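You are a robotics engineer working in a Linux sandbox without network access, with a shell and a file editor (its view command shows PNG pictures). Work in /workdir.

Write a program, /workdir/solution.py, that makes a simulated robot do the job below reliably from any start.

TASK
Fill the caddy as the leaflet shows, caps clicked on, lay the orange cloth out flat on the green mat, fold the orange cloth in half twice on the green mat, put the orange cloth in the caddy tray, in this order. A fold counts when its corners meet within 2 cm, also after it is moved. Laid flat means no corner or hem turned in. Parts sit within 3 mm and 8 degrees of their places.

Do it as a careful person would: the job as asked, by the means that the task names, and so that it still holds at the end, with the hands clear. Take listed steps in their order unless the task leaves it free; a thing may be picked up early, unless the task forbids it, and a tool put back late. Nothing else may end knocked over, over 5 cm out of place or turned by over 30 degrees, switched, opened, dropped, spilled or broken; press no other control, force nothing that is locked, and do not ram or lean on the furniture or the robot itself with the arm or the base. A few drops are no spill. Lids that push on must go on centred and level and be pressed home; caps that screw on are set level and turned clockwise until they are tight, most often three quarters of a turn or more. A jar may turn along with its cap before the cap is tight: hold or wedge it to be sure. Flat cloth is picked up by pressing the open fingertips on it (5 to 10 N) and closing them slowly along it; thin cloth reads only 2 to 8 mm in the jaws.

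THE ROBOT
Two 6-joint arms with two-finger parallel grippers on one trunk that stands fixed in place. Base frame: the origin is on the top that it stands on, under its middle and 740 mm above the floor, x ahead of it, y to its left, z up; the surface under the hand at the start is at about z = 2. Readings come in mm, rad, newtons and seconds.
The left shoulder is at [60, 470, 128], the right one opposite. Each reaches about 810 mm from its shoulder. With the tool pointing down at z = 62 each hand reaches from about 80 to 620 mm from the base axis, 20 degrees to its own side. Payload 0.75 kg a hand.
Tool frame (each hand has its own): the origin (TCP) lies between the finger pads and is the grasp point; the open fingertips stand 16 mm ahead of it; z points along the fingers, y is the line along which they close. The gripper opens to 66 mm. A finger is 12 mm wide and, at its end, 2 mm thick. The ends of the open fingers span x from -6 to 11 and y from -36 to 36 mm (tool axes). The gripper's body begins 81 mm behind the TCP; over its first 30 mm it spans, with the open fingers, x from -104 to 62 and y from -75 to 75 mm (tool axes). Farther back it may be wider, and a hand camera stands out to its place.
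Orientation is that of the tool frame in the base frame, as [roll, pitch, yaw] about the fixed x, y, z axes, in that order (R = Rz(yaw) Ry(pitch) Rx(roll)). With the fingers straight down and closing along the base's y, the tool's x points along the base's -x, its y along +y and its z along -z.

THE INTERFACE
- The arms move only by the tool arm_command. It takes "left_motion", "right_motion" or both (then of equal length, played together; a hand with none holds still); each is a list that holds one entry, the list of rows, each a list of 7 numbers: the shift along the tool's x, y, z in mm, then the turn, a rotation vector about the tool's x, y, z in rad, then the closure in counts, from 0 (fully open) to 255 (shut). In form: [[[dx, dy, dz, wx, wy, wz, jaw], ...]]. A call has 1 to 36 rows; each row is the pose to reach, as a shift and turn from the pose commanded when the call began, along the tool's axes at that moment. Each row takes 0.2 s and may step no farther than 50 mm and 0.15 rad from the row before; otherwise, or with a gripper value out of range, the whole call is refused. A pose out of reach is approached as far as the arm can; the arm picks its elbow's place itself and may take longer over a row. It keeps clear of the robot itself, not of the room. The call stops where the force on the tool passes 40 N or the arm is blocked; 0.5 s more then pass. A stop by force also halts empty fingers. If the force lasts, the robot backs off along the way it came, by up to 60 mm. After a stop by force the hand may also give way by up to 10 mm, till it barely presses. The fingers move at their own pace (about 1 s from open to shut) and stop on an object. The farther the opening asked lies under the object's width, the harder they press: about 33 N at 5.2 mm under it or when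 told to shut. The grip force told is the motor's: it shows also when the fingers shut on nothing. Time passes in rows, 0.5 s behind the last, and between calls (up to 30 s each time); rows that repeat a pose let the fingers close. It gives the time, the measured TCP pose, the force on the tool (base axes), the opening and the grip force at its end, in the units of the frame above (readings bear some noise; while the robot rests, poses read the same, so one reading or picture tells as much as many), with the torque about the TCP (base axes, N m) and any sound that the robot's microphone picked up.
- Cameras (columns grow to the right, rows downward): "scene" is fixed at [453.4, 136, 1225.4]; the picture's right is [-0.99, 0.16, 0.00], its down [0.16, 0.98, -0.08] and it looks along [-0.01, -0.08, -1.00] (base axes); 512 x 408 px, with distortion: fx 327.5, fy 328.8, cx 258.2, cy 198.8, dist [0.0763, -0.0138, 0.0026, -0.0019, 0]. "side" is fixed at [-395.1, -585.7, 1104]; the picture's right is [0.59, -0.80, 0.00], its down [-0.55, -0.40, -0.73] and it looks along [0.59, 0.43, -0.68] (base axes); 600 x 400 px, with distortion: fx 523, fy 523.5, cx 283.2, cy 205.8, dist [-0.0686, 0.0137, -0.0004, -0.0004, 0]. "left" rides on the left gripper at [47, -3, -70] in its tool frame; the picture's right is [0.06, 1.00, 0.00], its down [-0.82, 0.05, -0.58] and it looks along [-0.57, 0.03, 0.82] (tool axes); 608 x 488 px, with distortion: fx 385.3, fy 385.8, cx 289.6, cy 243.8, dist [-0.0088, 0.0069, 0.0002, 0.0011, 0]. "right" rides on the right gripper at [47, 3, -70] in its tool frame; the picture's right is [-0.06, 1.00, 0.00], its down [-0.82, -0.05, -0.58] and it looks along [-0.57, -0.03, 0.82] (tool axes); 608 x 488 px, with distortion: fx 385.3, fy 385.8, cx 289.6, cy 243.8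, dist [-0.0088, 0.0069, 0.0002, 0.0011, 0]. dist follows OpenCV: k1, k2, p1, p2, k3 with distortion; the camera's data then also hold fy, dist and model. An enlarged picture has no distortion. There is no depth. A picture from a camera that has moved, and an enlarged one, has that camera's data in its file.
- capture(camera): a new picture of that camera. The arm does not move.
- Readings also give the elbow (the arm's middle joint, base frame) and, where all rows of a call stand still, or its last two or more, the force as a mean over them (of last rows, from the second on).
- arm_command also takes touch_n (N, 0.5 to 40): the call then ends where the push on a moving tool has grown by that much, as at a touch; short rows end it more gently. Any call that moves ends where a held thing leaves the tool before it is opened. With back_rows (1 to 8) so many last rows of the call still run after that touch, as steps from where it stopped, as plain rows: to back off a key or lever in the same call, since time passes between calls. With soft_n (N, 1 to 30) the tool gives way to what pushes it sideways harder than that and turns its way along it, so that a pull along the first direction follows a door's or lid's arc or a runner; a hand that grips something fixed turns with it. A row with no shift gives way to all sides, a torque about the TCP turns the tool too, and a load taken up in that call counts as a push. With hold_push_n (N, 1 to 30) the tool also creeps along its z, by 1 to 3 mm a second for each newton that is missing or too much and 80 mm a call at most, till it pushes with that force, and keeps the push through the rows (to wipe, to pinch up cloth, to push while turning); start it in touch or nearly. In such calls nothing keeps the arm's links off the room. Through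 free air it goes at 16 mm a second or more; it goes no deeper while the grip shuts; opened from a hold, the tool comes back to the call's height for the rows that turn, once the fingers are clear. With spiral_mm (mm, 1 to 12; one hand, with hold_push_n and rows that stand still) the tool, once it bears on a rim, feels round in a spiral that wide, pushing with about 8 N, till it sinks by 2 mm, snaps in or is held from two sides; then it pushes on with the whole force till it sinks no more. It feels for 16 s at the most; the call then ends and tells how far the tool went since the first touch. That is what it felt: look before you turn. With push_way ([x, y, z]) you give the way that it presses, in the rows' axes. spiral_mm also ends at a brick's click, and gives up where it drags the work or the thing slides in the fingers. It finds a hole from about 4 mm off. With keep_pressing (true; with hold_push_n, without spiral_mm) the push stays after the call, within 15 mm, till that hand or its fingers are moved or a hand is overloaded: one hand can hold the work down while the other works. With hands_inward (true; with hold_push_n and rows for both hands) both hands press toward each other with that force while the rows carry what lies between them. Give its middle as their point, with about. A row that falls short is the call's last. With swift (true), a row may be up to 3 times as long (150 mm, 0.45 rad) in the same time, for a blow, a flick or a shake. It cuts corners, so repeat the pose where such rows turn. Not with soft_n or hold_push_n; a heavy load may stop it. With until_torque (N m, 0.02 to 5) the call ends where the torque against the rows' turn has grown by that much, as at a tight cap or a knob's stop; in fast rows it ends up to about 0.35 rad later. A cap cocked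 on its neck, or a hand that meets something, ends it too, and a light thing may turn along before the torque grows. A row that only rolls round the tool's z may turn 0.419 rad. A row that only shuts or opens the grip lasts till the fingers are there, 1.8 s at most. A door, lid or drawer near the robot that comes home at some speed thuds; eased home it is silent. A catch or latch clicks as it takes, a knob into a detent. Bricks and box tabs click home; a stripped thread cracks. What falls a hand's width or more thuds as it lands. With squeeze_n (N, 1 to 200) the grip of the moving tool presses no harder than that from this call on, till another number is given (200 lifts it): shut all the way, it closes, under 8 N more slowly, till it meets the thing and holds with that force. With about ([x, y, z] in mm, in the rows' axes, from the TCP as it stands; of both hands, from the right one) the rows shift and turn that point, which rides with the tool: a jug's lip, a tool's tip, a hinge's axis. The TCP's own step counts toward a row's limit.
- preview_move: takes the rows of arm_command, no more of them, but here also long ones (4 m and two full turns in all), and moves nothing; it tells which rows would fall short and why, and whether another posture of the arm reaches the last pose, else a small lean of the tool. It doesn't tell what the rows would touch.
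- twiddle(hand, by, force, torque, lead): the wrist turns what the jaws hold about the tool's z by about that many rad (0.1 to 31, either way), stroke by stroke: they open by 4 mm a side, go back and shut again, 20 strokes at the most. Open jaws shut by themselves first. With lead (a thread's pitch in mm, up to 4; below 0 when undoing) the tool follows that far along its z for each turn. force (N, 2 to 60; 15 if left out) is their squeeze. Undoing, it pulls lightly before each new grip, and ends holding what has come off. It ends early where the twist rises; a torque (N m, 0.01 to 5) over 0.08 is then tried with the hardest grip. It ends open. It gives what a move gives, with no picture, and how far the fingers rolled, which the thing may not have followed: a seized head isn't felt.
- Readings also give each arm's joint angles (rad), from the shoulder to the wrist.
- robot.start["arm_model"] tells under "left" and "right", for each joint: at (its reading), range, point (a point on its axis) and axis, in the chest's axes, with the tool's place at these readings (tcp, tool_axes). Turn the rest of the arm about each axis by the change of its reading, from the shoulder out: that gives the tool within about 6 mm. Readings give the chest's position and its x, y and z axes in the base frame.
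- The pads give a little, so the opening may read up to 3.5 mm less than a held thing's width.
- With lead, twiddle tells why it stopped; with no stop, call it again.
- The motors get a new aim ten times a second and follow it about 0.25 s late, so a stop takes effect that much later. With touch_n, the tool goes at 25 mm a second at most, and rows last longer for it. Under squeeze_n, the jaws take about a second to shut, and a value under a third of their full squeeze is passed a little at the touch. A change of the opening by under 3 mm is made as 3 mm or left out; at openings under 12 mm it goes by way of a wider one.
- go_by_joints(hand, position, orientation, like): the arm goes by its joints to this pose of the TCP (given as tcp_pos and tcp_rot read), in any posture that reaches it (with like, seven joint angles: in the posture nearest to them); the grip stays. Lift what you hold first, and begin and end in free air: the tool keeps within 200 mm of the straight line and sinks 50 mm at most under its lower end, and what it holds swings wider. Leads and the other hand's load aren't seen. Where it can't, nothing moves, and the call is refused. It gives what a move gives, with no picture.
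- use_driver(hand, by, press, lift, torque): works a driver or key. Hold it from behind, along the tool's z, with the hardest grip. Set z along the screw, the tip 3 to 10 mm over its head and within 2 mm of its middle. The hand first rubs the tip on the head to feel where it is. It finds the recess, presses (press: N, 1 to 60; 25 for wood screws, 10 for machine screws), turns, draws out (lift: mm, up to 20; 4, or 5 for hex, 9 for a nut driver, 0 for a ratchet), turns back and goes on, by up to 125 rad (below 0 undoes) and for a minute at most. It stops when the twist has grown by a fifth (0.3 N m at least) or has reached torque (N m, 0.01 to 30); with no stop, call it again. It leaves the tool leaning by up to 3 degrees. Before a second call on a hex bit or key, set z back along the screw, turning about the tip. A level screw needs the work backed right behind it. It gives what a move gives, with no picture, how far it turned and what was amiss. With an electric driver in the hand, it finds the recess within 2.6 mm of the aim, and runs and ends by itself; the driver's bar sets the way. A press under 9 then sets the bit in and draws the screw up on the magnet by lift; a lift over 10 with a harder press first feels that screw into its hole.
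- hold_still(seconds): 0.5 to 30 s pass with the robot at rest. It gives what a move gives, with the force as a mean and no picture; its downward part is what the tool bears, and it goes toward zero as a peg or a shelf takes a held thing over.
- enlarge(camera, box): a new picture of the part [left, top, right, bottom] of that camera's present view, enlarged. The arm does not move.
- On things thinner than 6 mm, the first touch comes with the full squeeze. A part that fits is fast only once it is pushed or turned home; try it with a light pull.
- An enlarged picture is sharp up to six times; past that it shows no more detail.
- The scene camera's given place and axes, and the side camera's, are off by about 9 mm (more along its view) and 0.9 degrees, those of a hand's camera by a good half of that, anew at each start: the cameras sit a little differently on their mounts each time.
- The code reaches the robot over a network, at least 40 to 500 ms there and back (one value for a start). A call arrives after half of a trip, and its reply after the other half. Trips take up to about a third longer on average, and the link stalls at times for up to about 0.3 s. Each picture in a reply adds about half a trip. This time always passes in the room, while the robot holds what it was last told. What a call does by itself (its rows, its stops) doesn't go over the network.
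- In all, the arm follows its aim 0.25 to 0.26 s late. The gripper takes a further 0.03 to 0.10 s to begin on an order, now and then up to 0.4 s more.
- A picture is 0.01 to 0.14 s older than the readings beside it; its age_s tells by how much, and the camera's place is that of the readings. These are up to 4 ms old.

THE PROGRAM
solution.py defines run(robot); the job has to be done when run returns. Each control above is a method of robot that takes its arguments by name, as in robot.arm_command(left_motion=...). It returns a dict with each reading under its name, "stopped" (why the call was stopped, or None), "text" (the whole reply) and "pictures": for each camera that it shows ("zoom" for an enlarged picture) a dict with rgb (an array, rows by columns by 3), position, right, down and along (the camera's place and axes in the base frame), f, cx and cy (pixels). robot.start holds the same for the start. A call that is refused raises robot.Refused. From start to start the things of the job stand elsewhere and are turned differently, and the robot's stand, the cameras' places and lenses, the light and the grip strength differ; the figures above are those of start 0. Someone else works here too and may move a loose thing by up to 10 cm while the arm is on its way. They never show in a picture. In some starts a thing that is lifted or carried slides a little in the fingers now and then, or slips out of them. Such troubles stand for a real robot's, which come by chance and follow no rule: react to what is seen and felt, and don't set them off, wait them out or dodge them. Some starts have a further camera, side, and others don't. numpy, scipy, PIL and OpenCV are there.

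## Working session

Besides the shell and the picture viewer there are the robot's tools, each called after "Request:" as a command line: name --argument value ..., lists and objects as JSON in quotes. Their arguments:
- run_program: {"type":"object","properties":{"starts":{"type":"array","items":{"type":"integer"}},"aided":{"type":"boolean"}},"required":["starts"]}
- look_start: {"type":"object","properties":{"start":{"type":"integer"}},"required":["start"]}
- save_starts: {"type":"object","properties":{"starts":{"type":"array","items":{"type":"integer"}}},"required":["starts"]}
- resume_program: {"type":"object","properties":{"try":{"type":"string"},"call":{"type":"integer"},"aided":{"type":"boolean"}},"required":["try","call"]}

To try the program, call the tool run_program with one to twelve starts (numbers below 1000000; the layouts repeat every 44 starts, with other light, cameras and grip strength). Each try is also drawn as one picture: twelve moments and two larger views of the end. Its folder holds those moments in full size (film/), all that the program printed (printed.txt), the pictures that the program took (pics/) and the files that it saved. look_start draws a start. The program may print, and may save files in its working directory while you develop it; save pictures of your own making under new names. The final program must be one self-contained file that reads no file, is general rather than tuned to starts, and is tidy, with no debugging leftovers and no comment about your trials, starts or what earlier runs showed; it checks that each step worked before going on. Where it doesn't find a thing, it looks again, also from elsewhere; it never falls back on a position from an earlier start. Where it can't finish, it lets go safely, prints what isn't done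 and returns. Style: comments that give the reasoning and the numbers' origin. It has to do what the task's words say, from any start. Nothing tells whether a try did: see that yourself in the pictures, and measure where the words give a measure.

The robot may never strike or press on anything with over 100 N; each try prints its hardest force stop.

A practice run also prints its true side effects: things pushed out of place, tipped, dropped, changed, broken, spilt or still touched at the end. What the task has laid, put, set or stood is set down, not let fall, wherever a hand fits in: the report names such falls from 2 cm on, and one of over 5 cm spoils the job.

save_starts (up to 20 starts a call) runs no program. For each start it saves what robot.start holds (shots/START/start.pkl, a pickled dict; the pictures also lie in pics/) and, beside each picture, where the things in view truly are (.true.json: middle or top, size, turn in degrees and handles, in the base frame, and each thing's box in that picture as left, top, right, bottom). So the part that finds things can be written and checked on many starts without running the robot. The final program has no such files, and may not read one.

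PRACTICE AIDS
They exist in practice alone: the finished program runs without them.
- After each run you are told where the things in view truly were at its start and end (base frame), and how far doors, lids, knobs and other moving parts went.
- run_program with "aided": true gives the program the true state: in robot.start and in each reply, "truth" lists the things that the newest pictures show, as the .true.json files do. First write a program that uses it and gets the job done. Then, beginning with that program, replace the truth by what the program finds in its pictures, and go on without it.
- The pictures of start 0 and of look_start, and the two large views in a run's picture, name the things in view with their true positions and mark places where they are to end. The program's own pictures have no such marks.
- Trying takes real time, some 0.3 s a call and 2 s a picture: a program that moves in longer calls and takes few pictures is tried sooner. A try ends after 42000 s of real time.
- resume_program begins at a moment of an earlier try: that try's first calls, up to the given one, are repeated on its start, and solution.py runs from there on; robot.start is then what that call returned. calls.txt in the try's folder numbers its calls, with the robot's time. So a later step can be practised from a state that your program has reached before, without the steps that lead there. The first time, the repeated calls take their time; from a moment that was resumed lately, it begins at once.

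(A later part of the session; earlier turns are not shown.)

```bash
cd /workdir && cat src/c_rig.py
```

```text
# ---------------------------------------------------------------------------
# The robot as a whole: moving its arms to true poses, and looking.
# ---------------------------------------------------------------------------

ROW_TIME, ROWS_A_CALL = 0.2, 36
SHUT, FULL_WIDTH = 255, 66.0
# Views of a point from which an arm's errors can be told apart, as
# (heading away from the arm's own, lean, spin, distance).
CALIBRATION_VIEWS = [(0, 0.0, 0, 400), (0.45, 0.35, 0.3, 280), (0, 0.0, 0.9, 260), (0, 0.55, 0, 270),
                     (-0.45, 0.3, -0.3, 250), (0, 0.0, -0.9, 260)]


def jaw_for(width):
    return int(round(np.clip(SHUT * (1 - width / FULL_WIDTH), 0, SHUT)))


class Rig:
    def __init__(self, robot):
        self.robot = robot
        self.left, self.right = Arm("left", robot.start), Arm("right", robot.start)
        self.arms = (self.left, self.right)
        self.fixed_cameras = [name for name in ("scene", "side") if name in robot.start["pictures"]]
        self.caddy = self.mat = self.landmarks = None
        self.surveyed, self.heard = False, []

    def rows_for(self, arm, poses):
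        """What the joints have to read at each of these true poses."""
        plan = [arm.joints_for(pose) for pose in poses]
        if any(q is None for q in plan):
            raise Setback("the %s hand cannot reach %s" % (arm.name, poses[-1][0].round()))
        return plan

    def move(self, paths, speed=190.0, turning=0.55, jaws=None, rest=0, free=True, **options):
        """Takes each arm's tool through its list of true poses along straight lines, in step.

        Speed is in mm/s and turning in rad/s.  `free` says that nothing pushes on the tools, so
        that where they end tells of the joints' friction.
        """
        corners = {arm: [arm.target or arm.pose] + list(path) for arm, path in paths.items()}
        poses = {arm: [] for arm in paths}
        for k in range(len(next(iter(paths.values())))):
            seconds = max(max(length(c[k + 1][0] - c[k][0]) / speed,
                              length(turn_of(c[k][1].T @ c[k + 1][1])) / turning) for c in corners.values())
            count = max(1, int(np.ceil(seconds / ROW_TIME)))
            for arm, c in corners.items():
                poses[arm] += [between(c[k], c[k + 1], (n + 1) / count) for n in range(count)]
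        plans = {arm: self.rows_for(arm, poses[arm] + poses[arm][-1:] * rest) for arm in paths}
        for arm, path in paths.items():
            arm.target = path[-1]
        return self.play(plans, jaws, free, **options)

    def swing(self, goals, jaws=None):
        """Takes each arm to a true pose by turning its joints evenly, which no wrist can snag on."""
        ends = {arm: self.rows_for(arm, [pose])[0] for arm, pose in goals.items()}
        count = 1 + int(max(np.abs(q - arm.q).max() for arm, q in ends.items()) / 0.12)
        for arm, pose in goals.items():
            arm.target = pose
        return self.play({arm: list(np.linspace(arm.q, q, count + 1)[1:]) for arm, q in ends.items()}, jaws)

    def play(self, plans, jaws=None, free=True, **options):
        """Sends each arm through its list of joint readings; returns the last reply."""
        before = {arm: arm.q for arm in plans}
        for arm, jaw in (jaws or {}).items():
            arm.jaw = jaw
        steps = {arm: [(arm.forward(arm.q), arm.aim)] + [(arm.forward(q), arm.command_for(q)) for q in plan]
                 for arm, plan in plans.items()}
        rows = {arm: [] for arm in plans}
        for k in range(1, len(next(iter(steps.values())))):
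            # A row may step 50 mm and 0.15 rad at the most; a longer one is cut up.
            count = 1 + int(max(max(length(s[k][1][0] - s[k - 1][1][0]) / 48,
                                    length(turn_of(s[k - 1][1][1].T @ s[k][1][1])) / 0.135) for s in steps.values()))
            for arm, s in steps.items():
                rows[arm] += [tuple(between(a, b, (n + 1) / count) for a, b in zip(s[k - 1], s[k]))
                              for n in range(count)]
        first, total = 0, len(next(iter(rows.values())))
        while first < total:
            # Beyond 1.4 rad from a call's start, rotation vectors step farther than their turns do.
            last = first + 1
            while last < min(total, first + ROWS_A_CALL) and all(
                    length(turn_of(arm.aim[1].T @ rows[arm][last][1][1])) < 1.4 for arm in rows):
                last += 1
            reply = self.send({arm: rows[arm][first:last] for arm in rows}, **options)
            first = total if reply["stopped"] else last
        for arm in plans:
            if free and not reply["stopped"]:
                arm.learn(before[arm])
        return reply

    def send(self, rows, gradually=False, **options):
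        """One call.  Rows are (reading expected, pose commanded) for each arm.

        The fingers are told their new opening at once, or gradually over the rows.
        """
        motions = {}
        for arm, steps in rows.items():
            position, axes = arm.aim
            jaws = np.linspace(jaw_for(arm.width) if gradually else arm.jaw, arm.jaw, len(steps) + 1)[1:]
            # Under 12 mm the gripper doesn't follow small steps, so the last of the way is one step.
            jaws[jaws > jaw_for(13)] = arm.jaw if arm.jaw > jaw_for(13) else jaw_for(13)
            motions[arm.name + "_motion"] = [[
                [*map(float, axes.T @ (aim[0] - position)), *map(float, turn_of(axes.T @ aim[1])), int(round(jaw))]
                for (_, aim), jaw in zip(steps, jaws)]]
        reply = self.robot.arm_command(**motions, **options)
        self.heard.append(str(reply.get("heard", "")))
        if "hand out of reach" in reply["text"] and not reply["stopped"] and any(
                np.abs(motion)[..., :6].max() > 1e-6 for motion in motions.values()):
            reply["stopped"] = "out of reach"
        for arm in self.arms:
            arm.read(reply)
        for arm, steps in rows.items():
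            expected, arm.aim = steps[-1]
            if "is now the measured one" in (reply["stopped"] or "") and "touch_n" not in options:
                arm.aim = arm.reading
            elif reply["stopped"]:
                # The robot has put the command where the tool got to, which only the readings tell.
                expected, aim = min(steps, key=lambda step: length(step[0][0] - arm.reading[0])
                                    + 100 * length(turn_of(step[0][1].T @ arm.reading[1])))
                arm.aim = (aim[0] + arm.reading[0] - expected[0], aim[1])
            elif "hold_push_n" in options:
                ahead = arm.aim[1] @ options.get("push_way", Z)
                arm.aim = (arm.aim[0] + ahead * (ahead @ (arm.reading[0] - expected[0])), arm.aim[1])
            else:
                continue
            arm.goal, arm.target, arm.aim_known = arm.q, None, False
        if reply["stopped"] and "touch_n" not in options and "spiral_mm" not in options:
            raise Setback("a move was stopped: " + reply["stopped"])
        return reply

    def stay(self, jaws, rows=1, **options):
        """Works the fingers and leaves the commanded poses as they are."""
        for arm, jaw in jaws.items():
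            arm.jaw = jaw
        return self.send({arm: [(arm.reading, arm.aim)] * rows for arm in jaws}, **options)

    def settle(self, arms, within=1.5, tries=3):
        """Repeats the last pose until the tools stand that near to it."""
        for _ in range(tries):
            off = [arm for arm in arms if length(arm.pose[0] - arm.target[0]) > within]
            if not off:
                return
            for arm in off:
                arm.goal = arm.q
            self.move({arm: [arm.target] for arm in off})

    def ease_in(self, arm, pose):
        """Comes down on a pose from 20 mm above it, and returns the picture taken there.

        Every joint gets a run-up well beyond its friction, always from the same side.  So the tool
        ends within about half a millimetre of where it did the time before.
        """
        q, above = self.rows_for(arm, [pose, raised(pose, 20)])
        above = np.where(np.abs(q - above) < 0.002, q, above)
        # What the way down lacks of that is made up beforehand, up there, where nothing is near.
        extra = np.where(q > above, 1, -1) * np.maximum(0.012 + FRICTION - np.abs(q - above), 0)
        arm.target = pose
        self.play({arm: [above] + [above - share * extra for share in (1, 1, 0.5)]
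                   + list(np.linspace(above, q, 6))}, free=False)
        return self.picture(arm)

    def ease_on(self, arm, depth):
        """Goes straight down from where the tool is.  Joints that would barely move are left stuck."""
        change = self.rows_for(arm, [raised(arm.pose, -depth)])[0] - arm.q
        shares = np.linspace(0, 1, 4 + int(depth / 6))[1:]
        self.play({arm: [arm.goal + share * change * (np.abs(change) > 0.0015) for share in shares]}, free=False)
        arm.target = None

    def picture(self, arm):
        """A picture from the hand's camera, with the pose that the camera truly has."""
        camera = Camera(self.robot.capture(camera=arm.name)["pictures"][arm.name])
        arm.read_camera(camera)
        return camera.placed(*arm.eye(arm.pose))

    def learn_from(self, arm, camera):
        """Refines the arm's errors by the landmarks in its newest picture, and places that anew."""
        span, slack = (0.14, 15) if not arm.sightings else (0.05, 8) if len(arm.sightings) < 4 else (0.012, 3)
        seen = Sighting(camera, self.landmarks, span, slack)
        if seen.good:
            arm.sightings.append((arm.q, seen))
            calibrate(self.arms, self.landmarks, 0.01 if self.surveyed else 100)
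        return camera.placed(*arm.eye(arm.pose))

    def look(self, arm):
        return self.learn_from(arm, self.picture(arm))

    def view_of(self, arm, point, aside=0.0, lean=0.0, spin=0.0, distance=300.0, high=0.2):
        """The tool's pose that shows the point `high` rad above the picture's middle, clear of the fingers."""
        axes = tool_axes(arm.heading(point) + aside, lean, spin)
        sight = axes @ arm.mount[1] @ unit([0, -np.tan(high), 1])
        return np.asarray(point) - distance * sight - axes @ arm.mount[0], axes

    def home(self, arm):
        """A pose above the table in front of the arm's shoulder, out of the other arm's way."""
        inward = -np.sign(arm.shoulder[1])
        return at_height(arm.shoulder + 250 * level(0.3 * inward), 280), tool_axes(0.3 * inward)

    def fix_aim(self, arm):
        """Makes the commanded pose known: rows go from it, and go_by_joints alone sets it outright."""
        arm.goal = arm.q
        aim = arm.command_for(arm.q)
        try:
            reply = self.robot.go_by_joints(hand=arm.name, position=aim[0].tolist(),
                                            orientation=Rotation.from_matrix(aim[1]).as_euler("xyz").tolist(),
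                                            like=np.insert(arm.q * arm.signs, 2, 0).tolist())
        except self.robot.Refused:
            return
        arm.read(reply)
        arm.aim, arm.aim_known, arm.goal, arm.target = aim, not reply["stopped"], arm.q, None

    def rise(self, arms, height=240):
        """Lifts the hands straight up, as near to this height as they can."""
        paths = {}
        for arm in arms:
            place, axes = arm.pose
            poses = [(at_height(place, max(place[2], z)), axes) for z in np.arange(height, 0, -20)]
            paths[arm] = [next((pose for pose in poses if arm.reaches(pose)), arm.pose)]
            arm.target = None
        self.move(paths, free=False)

    def go_home(self, arms):
        self.rise(arms)
        for arm in arms:
            self.fix_aim(arm)
        self.swing({arm: self.home(arm) for arm in arms})

    def find_station(self, rough):
        """Finds caddy and mat with the left hand's camera.  The caddy so found anchors the frame."""
        for view in CALIBRATION_VIEWS:
            self.swing({self.left: self.view_of(self.left, at_height(rough.place, 10) - 30 * Y, *view[:3], 400)})
            camera = self.picture(self.left)
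            self.caddy = find_caddy(camera)
            seen = self.caddy and Sighting(camera, [self.caddy], 0.1, 25)
            self.mat = seen and seen.good and find_mat(seen.camera, self.caddy)
            if self.mat:
                self.mat.loose, self.landmarks = 8.0, [self.caddy, self.mat]
                self.learn_from(self.left, camera)
                return
        raise Trouble("the caddy and the mat were not found")

    def survey(self):
        """Finds the mat and the caddy, and calibrates both arms on them."""
        self.go_home(self.arms)
        for name in self.fixed_cameras:
            rough = find_caddy(Camera(self.robot.capture(camera=name)["pictures"][name]))
            if rough:
                break
        else:
            raise Trouble("no fixed camera shows the caddy")
        self.find_station(rough)
        for arm in self.arms:
            # The caddy has the most edges; where it is out of reach, the arm's side of the mat serves.
            middle = self.mat.world([0, np.sign(arm.shoulder[1]) * 130, 0])
            point = self.caddy.world([90, -50, 10]) if arm is self.left else self.mat.world([60, 90, 0])
            pictures = []
            for view in CALIBRATION_VIEWS[arm is self.left:]:
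                poses = [self.view_of(arm, target, *view) for target in (point, middle)]
                self.swing({arm: poses[0] if arm.reaches(poses[0], 0.6) else poses[1]})
                pictures.append(self.look(arm).rgb)
            # The last view is of the mat alone, against which the black fingertips stand out.
            self.swing({arm: self.view_of(arm, middle, 0, 0.15, 0, 300)})
            camera = self.picture(arm)
            arm.tips = find_tips(arm, pictures + [camera.rgb])
            self.learn_from(arm, camera)
            if len(arm.sightings) < 4 or arm.tips is None:
                raise Trouble("the %s hand's camera could not be calibrated" % arm.name)
            self.swing({arm: self.home(arm)})
            self.mat.loose = 0.5
        # The caddy is loose: from here on it is tracked, and only the mat still serves for calibration.
        self.surveyed = self.caddy.stale = True
        self.caddy = self.mat.caddy = Caddy(self.caddy.place)
```

```bash
cd /workdir
sed -n 1,300p src/a_core.py | grep -v '^\s*$' | sed -n 20,250p
```

```text
def unit(vector):
    vector = np.asarray(vector, float)
    return vector / (np.linalg.norm(vector, axis=-1, keepdims=True) + 1e-12)
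def length(vector):
    return np.linalg.norm(vector, axis=-1)
def wrap(angle):
    return (angle + np.pi) % (2 * np.pi) - np.pi
def level(angle):
    """The level unit vector with this bearing."""
    return np.array([np.cos(angle), np.sin(angle), 0.0])
def bearing(vector):
    return np.arctan2(vector[1], vector[0])
def at_height(point, z):
    return np.array([point[0], point[1], z], float)
def tool_axes(heading, lean=0.0, spin=0.0):
    """Fingers down, then leant to point along the heading, then rolled about themselves."""
    return turn(Z * heading) @ turn(-Y * lean) @ np.diag([-1.0, 1.0, -1.0]) @ turn(Z * spin)
def raised(pose, height):
    return pose[0] + height * Z, pose[1]
def between(first, last, share):
    return (first[0] + share * (last[0] - first[0]),
            first[1] @ turn(share * turn_of(first[1].T @ last[1])))
class Camera:
    """A picture with the lens and the pose that it was taken with."""
    def __init__(self, picture):
        self.rgb = picture["rgb"]
        self.smooth = cv2.GaussianBlur(self.rgb.astype(np.float32), (0, 0), 0.7)
        self.position = np.array(picture["position"], float)
        u, _, vt = np.linalg.svd(np.array([picture[k] for k in ("right", "down", "along")], float).T)
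        self.axes = u @ vt
        self.focus = np.array([picture["f"], picture.get("fy", picture["f"])], float)
        self.middle = np.array([picture["cx"], picture["cy"]], float)
        self.dist = np.array(picture.get("dist", [0] * 5), float)
    def placed(self, position, axes):
        other = copy.copy(self)
        other.position, other.axes = position, axes
        return other
    def nudged(self, change):
        return self.placed(self.position + change[:3], turn(change[3:6]) @ self.axes)
    def depth(self, points):
        return (np.asarray(points) - self.position) @ self.axes[:, 2]
    def project(self, points):
        local = (np.asarray(points, float) - self.position) @ self.axes
        # The lens model holds only near the picture, so what lies far outside is pinned there.
        x, y = (np.clip(local[..., k] / np.maximum(local[..., 2], 1e-3), -1.5, 1.5) for k in (0, 1))
        k1, k2, p1, p2, k3 = self.dist
        r2 = x * x + y * y
        gain = 1 + r2 * (k1 + r2 * (k2 + r2 * k3))
        bent = np.stack([x * gain + 2 * p1 * x * y + p2 * (r2 + 2 * x * x),
                         y * gain + p1 * (r2 + 2 * y * y) + 2 * p2 * x * y], -1)
        return bent * self.focus + self.middle
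    def sees(self, points, margin=3):
        pixels = self.project(points)
        size = np.array(self.rgb.shape[1::-1])
        return (self.depth(points) > 20) & np.all((pixels >= margin) & (pixels <= size - 1 - margin), -1)
    def rays(self, pixels):
        matrix = np.array([[self.focus[0], 0, self.middle[0]], [0, self.focus[1], self.middle[1]], [0, 0, 1]])
        pixels = np.asarray(pixels, float)
        flat = cv2.undistortPoints(pixels.reshape(-1, 1, 2), matrix, self.dist).reshape(-1, 2)
        return (np.c_[flat, np.ones(len(flat))] @ self.axes.T).reshape(pixels.shape[:-1] + (3,))
    def on_plane(self, pixels, z):
        rays = self.rays(pixels)
        return self.position + rays * ((z - self.position[2]) / rays[..., 2])[..., None]
def sample(image, pixels, order=1):
    return map_coordinates(image, [pixels[..., 1], pixels[..., 0]], order=order, mode="nearest")
# ---------------------------------------------------------------------------
# One arm: its kinematics, and how the truth and the command differ from its readings.
# ---------------------------------------------------------------------------
# Shoulder to elbow, elbow to wrist, wrist to TCP, the upper arm's kink and the joints' ranges,
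# all from robot.start["arm_model"].  Joints: waist, shoulder, elbow, roll, pitch, roll.
UPPER_ARM, FOREARM, WRIST, KINK = 305.9, 300.0, 199.7, 0.1956
LOWEST = np.array([-3.0, -1.78, 0.20, -3.0, 0.05, -3.0])
HIGHEST = np.array([3.0, 1.21, 3.05, 3.0, 2.15, 3.0])
FLANGE = np.array([[0, 0, 1], [0, 1, 0], [-1, 0, 0.0]])
# A soft joint stops short of its command: by its give times the arm's weight on it (rad per
# kg m) and by its friction (rad).  Both are first guesses; Arm.learn() refines them.
GIVE = np.array([0, -0.018, -0.027, -0.3, 0, 0])
FRICTION = np.array([0.005, 0.010, 0.0105, 0.0035, 0.006, 0.007])
# How much each joint yields to a torque, against the others.
SOFTNESS = np.array([1, 1, 1.5, 4, 4, 4])
# How far each error of an arm is to be expected from zero.  The task's text gives "some
# millimetres and 2 to 6 degrees" at the tool, and 5 mm and half a degree for a hand's camera.
ERROR_SPREAD = np.r_[0.015, [0.03] * 5,     # the joints' zeros
                     0.05, 0.05, 0.1, 0.1,  # bending under weight, shoulder to wrist pitch
                     4, 4, 4, 0.01, 0.01,   # the foot's place and tilt
                     [3.5] * 3, [0.006] * 3]  # the camera on its mount
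class Arm:
    def __init__(self, name, start):
        self.name = name
        self.shoulder = np.array(start["arm_model"][name]["point"][1], float) + [0, 0, start["chest position"][2]]
        self.errors = np.zeros(len(ERROR_SPREAD))
        # The left arm is the right one's mirror image, so three of its joints count backwards.
        self.signs = np.array([-1, 1, 1, -1, 1, -1]) if name == "left" else np.ones(6)
        self.jaw = 0
        self.read(start)
        self.way = np.zeros(6)
        self.lead = np.array([-FRICTION, 0 * FRICTION, FRICTION])
        self.goal = self.q
        self.aim = self.forward(self.q + GIVE * self.weight(self.q))
        self.aim_known = False
        self.target = None
        # The camera's mount as the task's text gives it: pitched by 35 degrees, rolled by 0.06 rad.
        roll = turn(Z * (-0.06 if name == "left" else 0.06))
        self.mount = (roll @ [47.0, 0, -70.0], roll @ turn(-Y * np.radians(35)) @ turn(Z * np.pi / 2))
        self.lens = Camera(start["pictures"][name])
        self.sightings, self.tips = [], None
    def read(self, reply):
        self.reading = (np.array(reply[self.name + "_tcp_pos"], float),
                        Rotation.from_euler("xyz", reply[self.name + "_tcp_rot"]).as_matrix())
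        self.q = np.array(reply[self.name + "_joint angles"])[[0, 1, 3, 4, 5, 6]] * self.signs
        self.width = reply[self.name + "_width"]
        self.force = np.array(reply[self.name + "_wrist_force"], float)
    def links(self, q):
        """The tool's pose, and each joint's axis and a point on it."""
        waist = turn(Z * q[0])
        upper = waist @ turn(Y * (q[1] + KINK - np.pi / 2))
        fore = upper @ turn(Y * (q[2] - KINK))
        rolled = fore @ turn(X * q[3])
        hand = rolled @ turn(Y * q[4]) @ turn(X * q[5])
        elbow = self.shoulder + UPPER_ARM * upper[:, 0]
        wrist = elbow + FOREARM * fore[:, 0]
        return ((wrist + WRIST * hand[:, 0], hand @ FLANGE),
                np.array([Z, waist[:, 1], waist[:, 1], fore[:, 0], rolled[:, 1], hand[:, 0]]),
                np.array([self.shoulder, self.shoulder, elbow, wrist, wrist, wrist]))
    def forward(self, q):
        return self.links(q)[0]
    def inverse(self, pose):
        """The joints for a pose, with the wrist bent the way that it starts; None out of reach."""
        position, axes = pose
        wrist = position - WRIST * axes[:, 2] - self.shoulder
        cosine = (wrist @ wrist - UPPER_ARM ** 2 - FOREARM ** 2) / (2 * UPPER_ARM * FOREARM)
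        if abs(cosine) > 1:
            return None
        bend = np.arccos(cosine)
        rise = (np.arctan2(wrist[2], np.hypot(wrist[0], wrist[1]))
                + np.arctan2(FOREARM * np.sin(bend), UPPER_ARM + FOREARM * np.cos(bend)))
        m = (turn(Z * bearing(wrist)) @ turn(Y * (bend - rise))).T @ axes @ FLANGE.T
        return np.array([bearing(wrist), np.pi / 2 - rise - KINK, bend + KINK, np.arctan2(m[1, 0], -m[2, 0]),
                         np.arccos(np.clip(m[0, 0], -1, 1)), np.arctan2(m[0, 1], m[0, 2])])
    def weight(self, q):
        """The arm's weight as a moment about each joint (kg m), from rough masses of its links."""
        (position, axes), joint_axes, points = self.links(q)
        centres = np.array([(points[1] + points[2]) / 2, (points[2] + points[3]) / 2, points[3],
                            position - 90 * axes[:, 2]])
        masses = np.array([1.0, 0.9, 0.3, 0.8]) * (np.array([2, 3, 5, 6]) > np.arange(6)[:, None])
        arms = masses @ centres - masses.sum(1)[:, None] * points
        return (arms[:, 0] * joint_axes[:, 1] - arms[:, 1] * joint_axes[:, 0]) / 1000
    def joint_errors(self, q):
        return self.errors[:6] + np.r_[0, self.errors[6:10], 0] * self.weight(q)
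    def truly(self, q):
        """Where the tool truly is when the joints read q."""
        position, axes = self.forward(q + self.joint_errors(q))
        tilt = turn([self.errors[13], self.errors[14], 0])
        return self.shoulder + self.errors[10:13] + tilt @ (position - self.shoulder), tilt @ axes
    def joints_for(self, pose):
        """What the joints have to read for the tool to be truly at this pose; None out of reach."""
        tilt = turn([self.errors[13], self.errors[14], 0]).T
        true_q = self.inverse((self.shoulder + tilt @ (pose[0] - self.shoulder - self.errors[10:13]), tilt @ pose[1]))
        if true_q is None:
            return None
        q = true_q - self.joint_errors(true_q - self.errors[:6])
        return q if np.all((q > LOWEST) & (q < HIGHEST)) else None
    def reaches(self, pose, elbow=0.45):
        """Whether the pose can be had with elbow and wrist bent; straight, they fall short of commands."""
        q = self.joints_for(pose)
        return q is not None and q[2] > elbow and q[4] > 0.22
    def read_camera(self, camera):
        """A picture's own pose is free of the readings' noise, so it gives the joints best."""
        axes = camera.axes @ self.mount[1].T
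        q = self.inverse((camera.position - axes @ self.mount[0], axes))
        if q is not None and np.abs(q - self.q).max() < 0.1:
            self.q = q
    def true_mount(self, errors=None):
        errors = self.errors if errors is None else errors
        return self.mount[0] + errors[15:18], turn(errors[18:21]) @ self.mount[1]
    def eye(self, pose):
        """The hand camera's pose when the tool is at this one."""
        offset, axes = self.true_mount()
        return pose[0] + pose[1] @ offset, pose[1] @ axes
    def eye_slopes(self, q):
        """How the hand camera shifts and turns with each of the arm's errors, as columns."""
        pose, joint_axes, points = self.links(q + self.joint_errors(q))
        eye, none = self.eye(pose)[0], np.zeros((3, 3))
        joints = np.c_[np.cross(joint_axes, eye - points), joint_axes].T
        tilts = np.c_[np.cross([X, Y], eye - self.shoulder), [X, Y]].T
        return np.c_[joints, (joints * self.weight(q))[:, 1:5], np.r_[np.eye(3), none], tilts,
                     np.r_[pose[1], none], np.r_[none, pose[1]]]
    @property
    def pose(self):
        return self.truly(self.q)
    def heading(self, point):
        return bearing(np.asarray(point)[:2] - self.shoulder[:2])
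    def sinking_way(self):
        """The way to shift the command so that the soft joints press straight down and don't wander."""
        (position, _), joint_axes, points = self.links(self.q)
        slopes = np.cross(joint_axes, position - points)
        # Friction holds part of the load, so that about 0.7 of the springs' give shows.
        return unit(0.7 * unit(-(SOFTNESS * slopes[:, 2]) @ slopes) - 0.3 * Z)
    def command_for(self, q):
        """The pose to command so that the joints go on to q, given the way that each goes."""
        change = q - self.goal
        self.way = np.where(np.abs(change) > 3e-4, np.sign(change), self.way)
        self.goal = np.where(np.abs(change) > 3e-4, q, self.goal)
        self.aim_q = q + GIVE * self.weight(q) + self.lead[self.way.astype(int) + 1, np.arange(6)]
        return self.forward(self.aim_q)
    def learn(self, start_q):
        """After a free move: what is left to the goal corrects the command or the joints' leads."""
        short = self.goal - self.q
        if not self.aim_known:
            # Pressing shifts the command by an amount that isn't told, but doesn't turn it.
            self.aim = (self.aim[0] + self.reading[0] - self.forward(self.goal)[0], self.aim[1])
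            self.aim_known = True
        elif np.abs(short).max() < 0.04:
            moved = np.abs(self.q - start_q) > 0.001
            self.lead[self.way.astype(int) + 1, np.arange(6)] += 0.6 * short * moved
            usual = np.outer([-1, 0, 1], FRICTION)
            self.lead = usual + np.clip(self.lead - usual, -0.015, 0.015)
```

```bash
cd /workdir && grep -n "HAND_BODY\|def finger_points\|def room_gap\|def box_gap" -A9 src/e_caddy.py src/d_parts.py | head -80; cat dry4.py | head -70
```

```text
src/e_caddy.py:41:        own = np.vstack([HAND_BODY, fingers, LINE_OF_SIGHT] + ([] if load is None else [load]))
src/e_caddy.py-42-        points = np.array([place + own @ axes.T for place, axes in poses])
src/e_caddy.py:43:        hand = points[:, :len(HAND_BODY) + len(fingers)].reshape(-1, 3)
src/e_caddy.py-44-        every = points.reshape(-1, 3)
src/e_caddy.py:45:        gaps = [room_gap(self.rig.mat, every), 4 + points[:, :len(HAND_BODY), 2].min(),
src/e_caddy.py-46-                4 + box_gap(self.rig.caddy.own(hand), np.r_[-CADDY_HALF, 0], np.r_[CADDY_HALF, CADDY_TOP]).min()]
src/e_caddy.py-47-        return min(gaps + [part_gap(part, every) for part in self.parts if part.foot is not None and part not in skip])
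src/e_caddy.py-48-
src/e_caddy.py-49-    def way_in(self, pose, heading, lean, part, foot, upright):
src/e_caddy.py-50-        """The best of a few ways down to this pose."""
src/e_caddy.py-51-        load, best = (part.skin((foot, Z)) - pose[0]) @ pose[1], None
src/e_caddy.py-52-        # Far out, the hand has to come up as it draws back, or the wrist would straighten.
src/e_caddy.py-53-        for slant, easing in [(0, 0)] if upright or lean == 0 else [(0.8, 0), (0.4, 0), (0.8, 0.5), (0.4, 0.5), (0, 0)]:
src/e_caddy.py-54-            back = (CRUISE - foot[2]) * (Z - slant * np.tan(lean) * level(heading))
--
src/d_parts.py:267:HAND_BODY = np.vstack([box_points((-35, -75, -111), (35, 75, -81), 13), box_points((-104, -35, -135), (-35, 35, -81), 13),
src/d_parts.py-268-                       box_points((-40, -40, -200), (40, 40, -111), 30),
src/d_parts.py-269-                       [(x, y, z) for x, z in ((38, -76), (47, -70), (56, -64), (64, -58), (72, -77), (62, -111))
src/d_parts.py-270-                        for y in range(-22, 23, 11)]])
src/d_parts.py-271-LINE_OF_SIGHT = np.linspace((47, 0, -70), (20, 0, -5), 7)
src/d_parts.py-272-
src/d_parts.py-273-
src/d_parts.py:274:def finger_points(width):
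src/d_parts.py-275-    """The fingers taper toward their ends: 10 by 2 mm there, 54 by 24 mm at the body."""
src/d_parts.py-276-    return np.array([(x, side * (width / 2 + out), TIP[2] - back) for back in (0, 8, 16, 28, 42, 60, 80)
src/d_parts.py-277-                     for x in np.linspace(-2 - 0.25 * back, 8 + 0.2 * back, 2 + back // 25)
src/d_parts.py-278-                     for out in (0, min(2.5 + 0.3 * back, 24)) for side in (-1, 1)])
src/d_parts.py-279-
src/d_parts.py-280-
src/d_parts.py:281:def box_gap(points, low, high):
src/d_parts.py-282-    beyond = np.maximum(np.asarray(low) - points, points - np.asarray(high))
src/d_parts.py-283-    return length(np.maximum(beyond, 0)) + np.minimum(beyond.max(-1), 0)
src/d_parts.py-284-
src/d_parts.py-285-
src/d_parts.py:286:def room_gap(mat, points):
src/d_parts.py-287-    """How far these points stay from the wall, the leaflet's easel and the phones' rack."""
src/d_parts.py-288-    own = mat.own(points)
src/d_parts.py-289-    # The leaflet leans back by 25 degrees; 19 are reckoned with.
src/d_parts.py-290-    return min(376 - own[:, 0].max(), box_gap(own - 0.35 * own[:, 2:] * X, (168, -480, 0), (400, -22, 275)).min(),
src/d_parts.py-291-               box_gap(own, (50, 588, 0), (140, 1000, 148)).min(), box_gap(own, (140, 588, 0), (400, 1000, 300)).min())
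src/d_parts.py-292-
src/d_parts.py-293-
src/d_parts.py-294-def part_gap(part, points):
src/d_parts.py-295-    along = (points - part.foot) @ part.axis
"""kinematic dry run of the cloth work on synthetic pictures: python3 dry4.py [rims]"""
import sys,os,types,builtins,pickle,time,traceback
src=open('/workdir/solution.py').read(); G={}; exec(src,G); globals().update(G); print=builtins.print; G['print']=print
os.makedirs('/tmp/dry',exist_ok=True); os.chdir('/tmp/dry'); S={}
def play(self,plans,jaws=None,free=True,**o):
    for arm,plan in plans.items():
        Q=np.array([arm.q]+list(plan)); st=np.abs(np.diff(Q,axis=0)).max(); arm.q=arm.goal=Q[-1]; g=[S['w'].gap(arm.truly(q)) for q in Q[1:]]
        if Q[1:,2].min()<.5 or np.abs(Q[1:,4]).min()<.2 or st>.35 or (min(g)<6 and S['tag'] not in('scoop','in')):
            print('  WARN',S['tag'],arm.name,(arm.truly(Q[1+np.argmin(g)])[0]).round(),'elbow %.2f pitch %.2f step %.2f gap %.0f'%(Q[1:,2].min(),np.abs(Q[1:,4]).min(),st,min(g)))
    if len(plans)==2:
        P=[np.array([a.truly(q)[0]+HAND[::7]@a.truly(q)[1].T for q in plan]) for a,plan in plans.items()]; d=length(P[0][:,:,None]-P[1][:,None]).min()
        if d<20: print('  HANDS',S['tag'],round(d))
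    return dict(stopped=None,text='')
def picture(s,a):
    c=a.lens.placed(*a.eye(a.pose)); im=np.zeros((488,608,3),np.uint8); im[:]=(70,150,90); cv2.fillPoly(im,[c.project(S['poly'][c.depth(S['poly'])>30]).astype(np.int32)],(220,130,40)); c.rgb=im; return c
def send(s,rows,**k):
    for a,r in rows.items():
        if 'push_way' in k and abs((a.aim[1]@k['push_way'])[2])<.5: continue
    return dict(stopped=None,text='')
Arm.width=property(lambda s:2.,lambda s,v:None); Rig.play=play; Rig.send=send; Rig.fix_aim=lambda s,a:None; Rig.settle=lambda *a,**k:None; Rig.picture=picture; Rig.look=picture
def note(s,tag,o=None,pair=()):
    S['tag']=tag[:12]
    if pair: S['pair']=tag+' '+' '.join('c%d:%.0f/%.2f'%(np.argmin(length(S['C']-v.place)),length(S['C']-v.place).min(),v.belief) for v in pair)
ClothHands.note=note
def rect(c,u,a,b):
    v=np.cross(Z,u); K=[c+u*a/2*i+v*b/2*j for i,j in((1,1),(1,-1),(-1,-1),(-1,1),(1,1))]; return np.vstack([np.linspace(K[k],K[k+1],30) for k in range(4)])
def make(my):
    rig=Rig(types.SimpleNamespace(start=pickle.load(open('/workdir/shots/0/start.pkl','rb')),Refused=KeyError)); rig.caddy=Caddy((337,my+320,0)); rig.mat=Mat((374,my,0),rig.caddy)
    S['tag']='home'; w=S['w']=Folding(rig); rig.go_home(rig.arms); return rig,w
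def attempt(name,f):
    S['tag']=name
    try: f()
    except Trouble as e: print('  TROUBLE',name,S['tag'],e)
if len(sys.argv)==1:
  for my in (-40,-90,-140):
    rig,w=make(my)
    for dx,a in ((0,0),(18,.12),(-18,-.12)):
        print(my,dx,a); S['poly']=rect(w.spot+dx*X,level(a),276,276); S['C']=S['poly'][:120:30]; o=w.look(w.spot); attempt('smooth',lambda:w.smooth(o)); attempt('fold1',lambda:w.fold_first(o))
        attempt('lay',lambda:w.lay(o,w.plan_lay(o,w.vertices(o))))
        S['poly']=rect(w.middle+dx/2*X,turn(Z*a/2)@w.askew,140,276); o=w.look(w.middle); attempt('fold2',lambda:w.fold_second(o))
        S['poly']=rect(w.middle-27*X+13*Y+dx/2*X,level(a/2),140,140); o=w.look(w.middle); attempt('carry',lambda:w.carry(o)); attempt('trail',lambda:w.trail(o,w.vertices(o)))
else:
  for f,rim,V,area,C,tag in pickle.load(open('/workdir/cache_o.pkl','rb')):
    rig,w=make(round(pickle.load(open('/workdir/'+f,'rb'))['mat'][1]/50+.8)*50-40); S['poly']=rim; S['C']=C; S['pair']='trail'; o=w.look(rim.mean(0)); t=time.time(); vs=w.vertices(o)
    pp=area>24000 and w.plan_lay(o,vs); print(f[5:-4].replace('_start',':'),area//1000,S['pair'],'%.1fs'%(time.time()-t) if time.time()-t>2 else '')
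    attempt('go',lambda:w.lay(o,pp) if pp else w.trail(o,vs))
```

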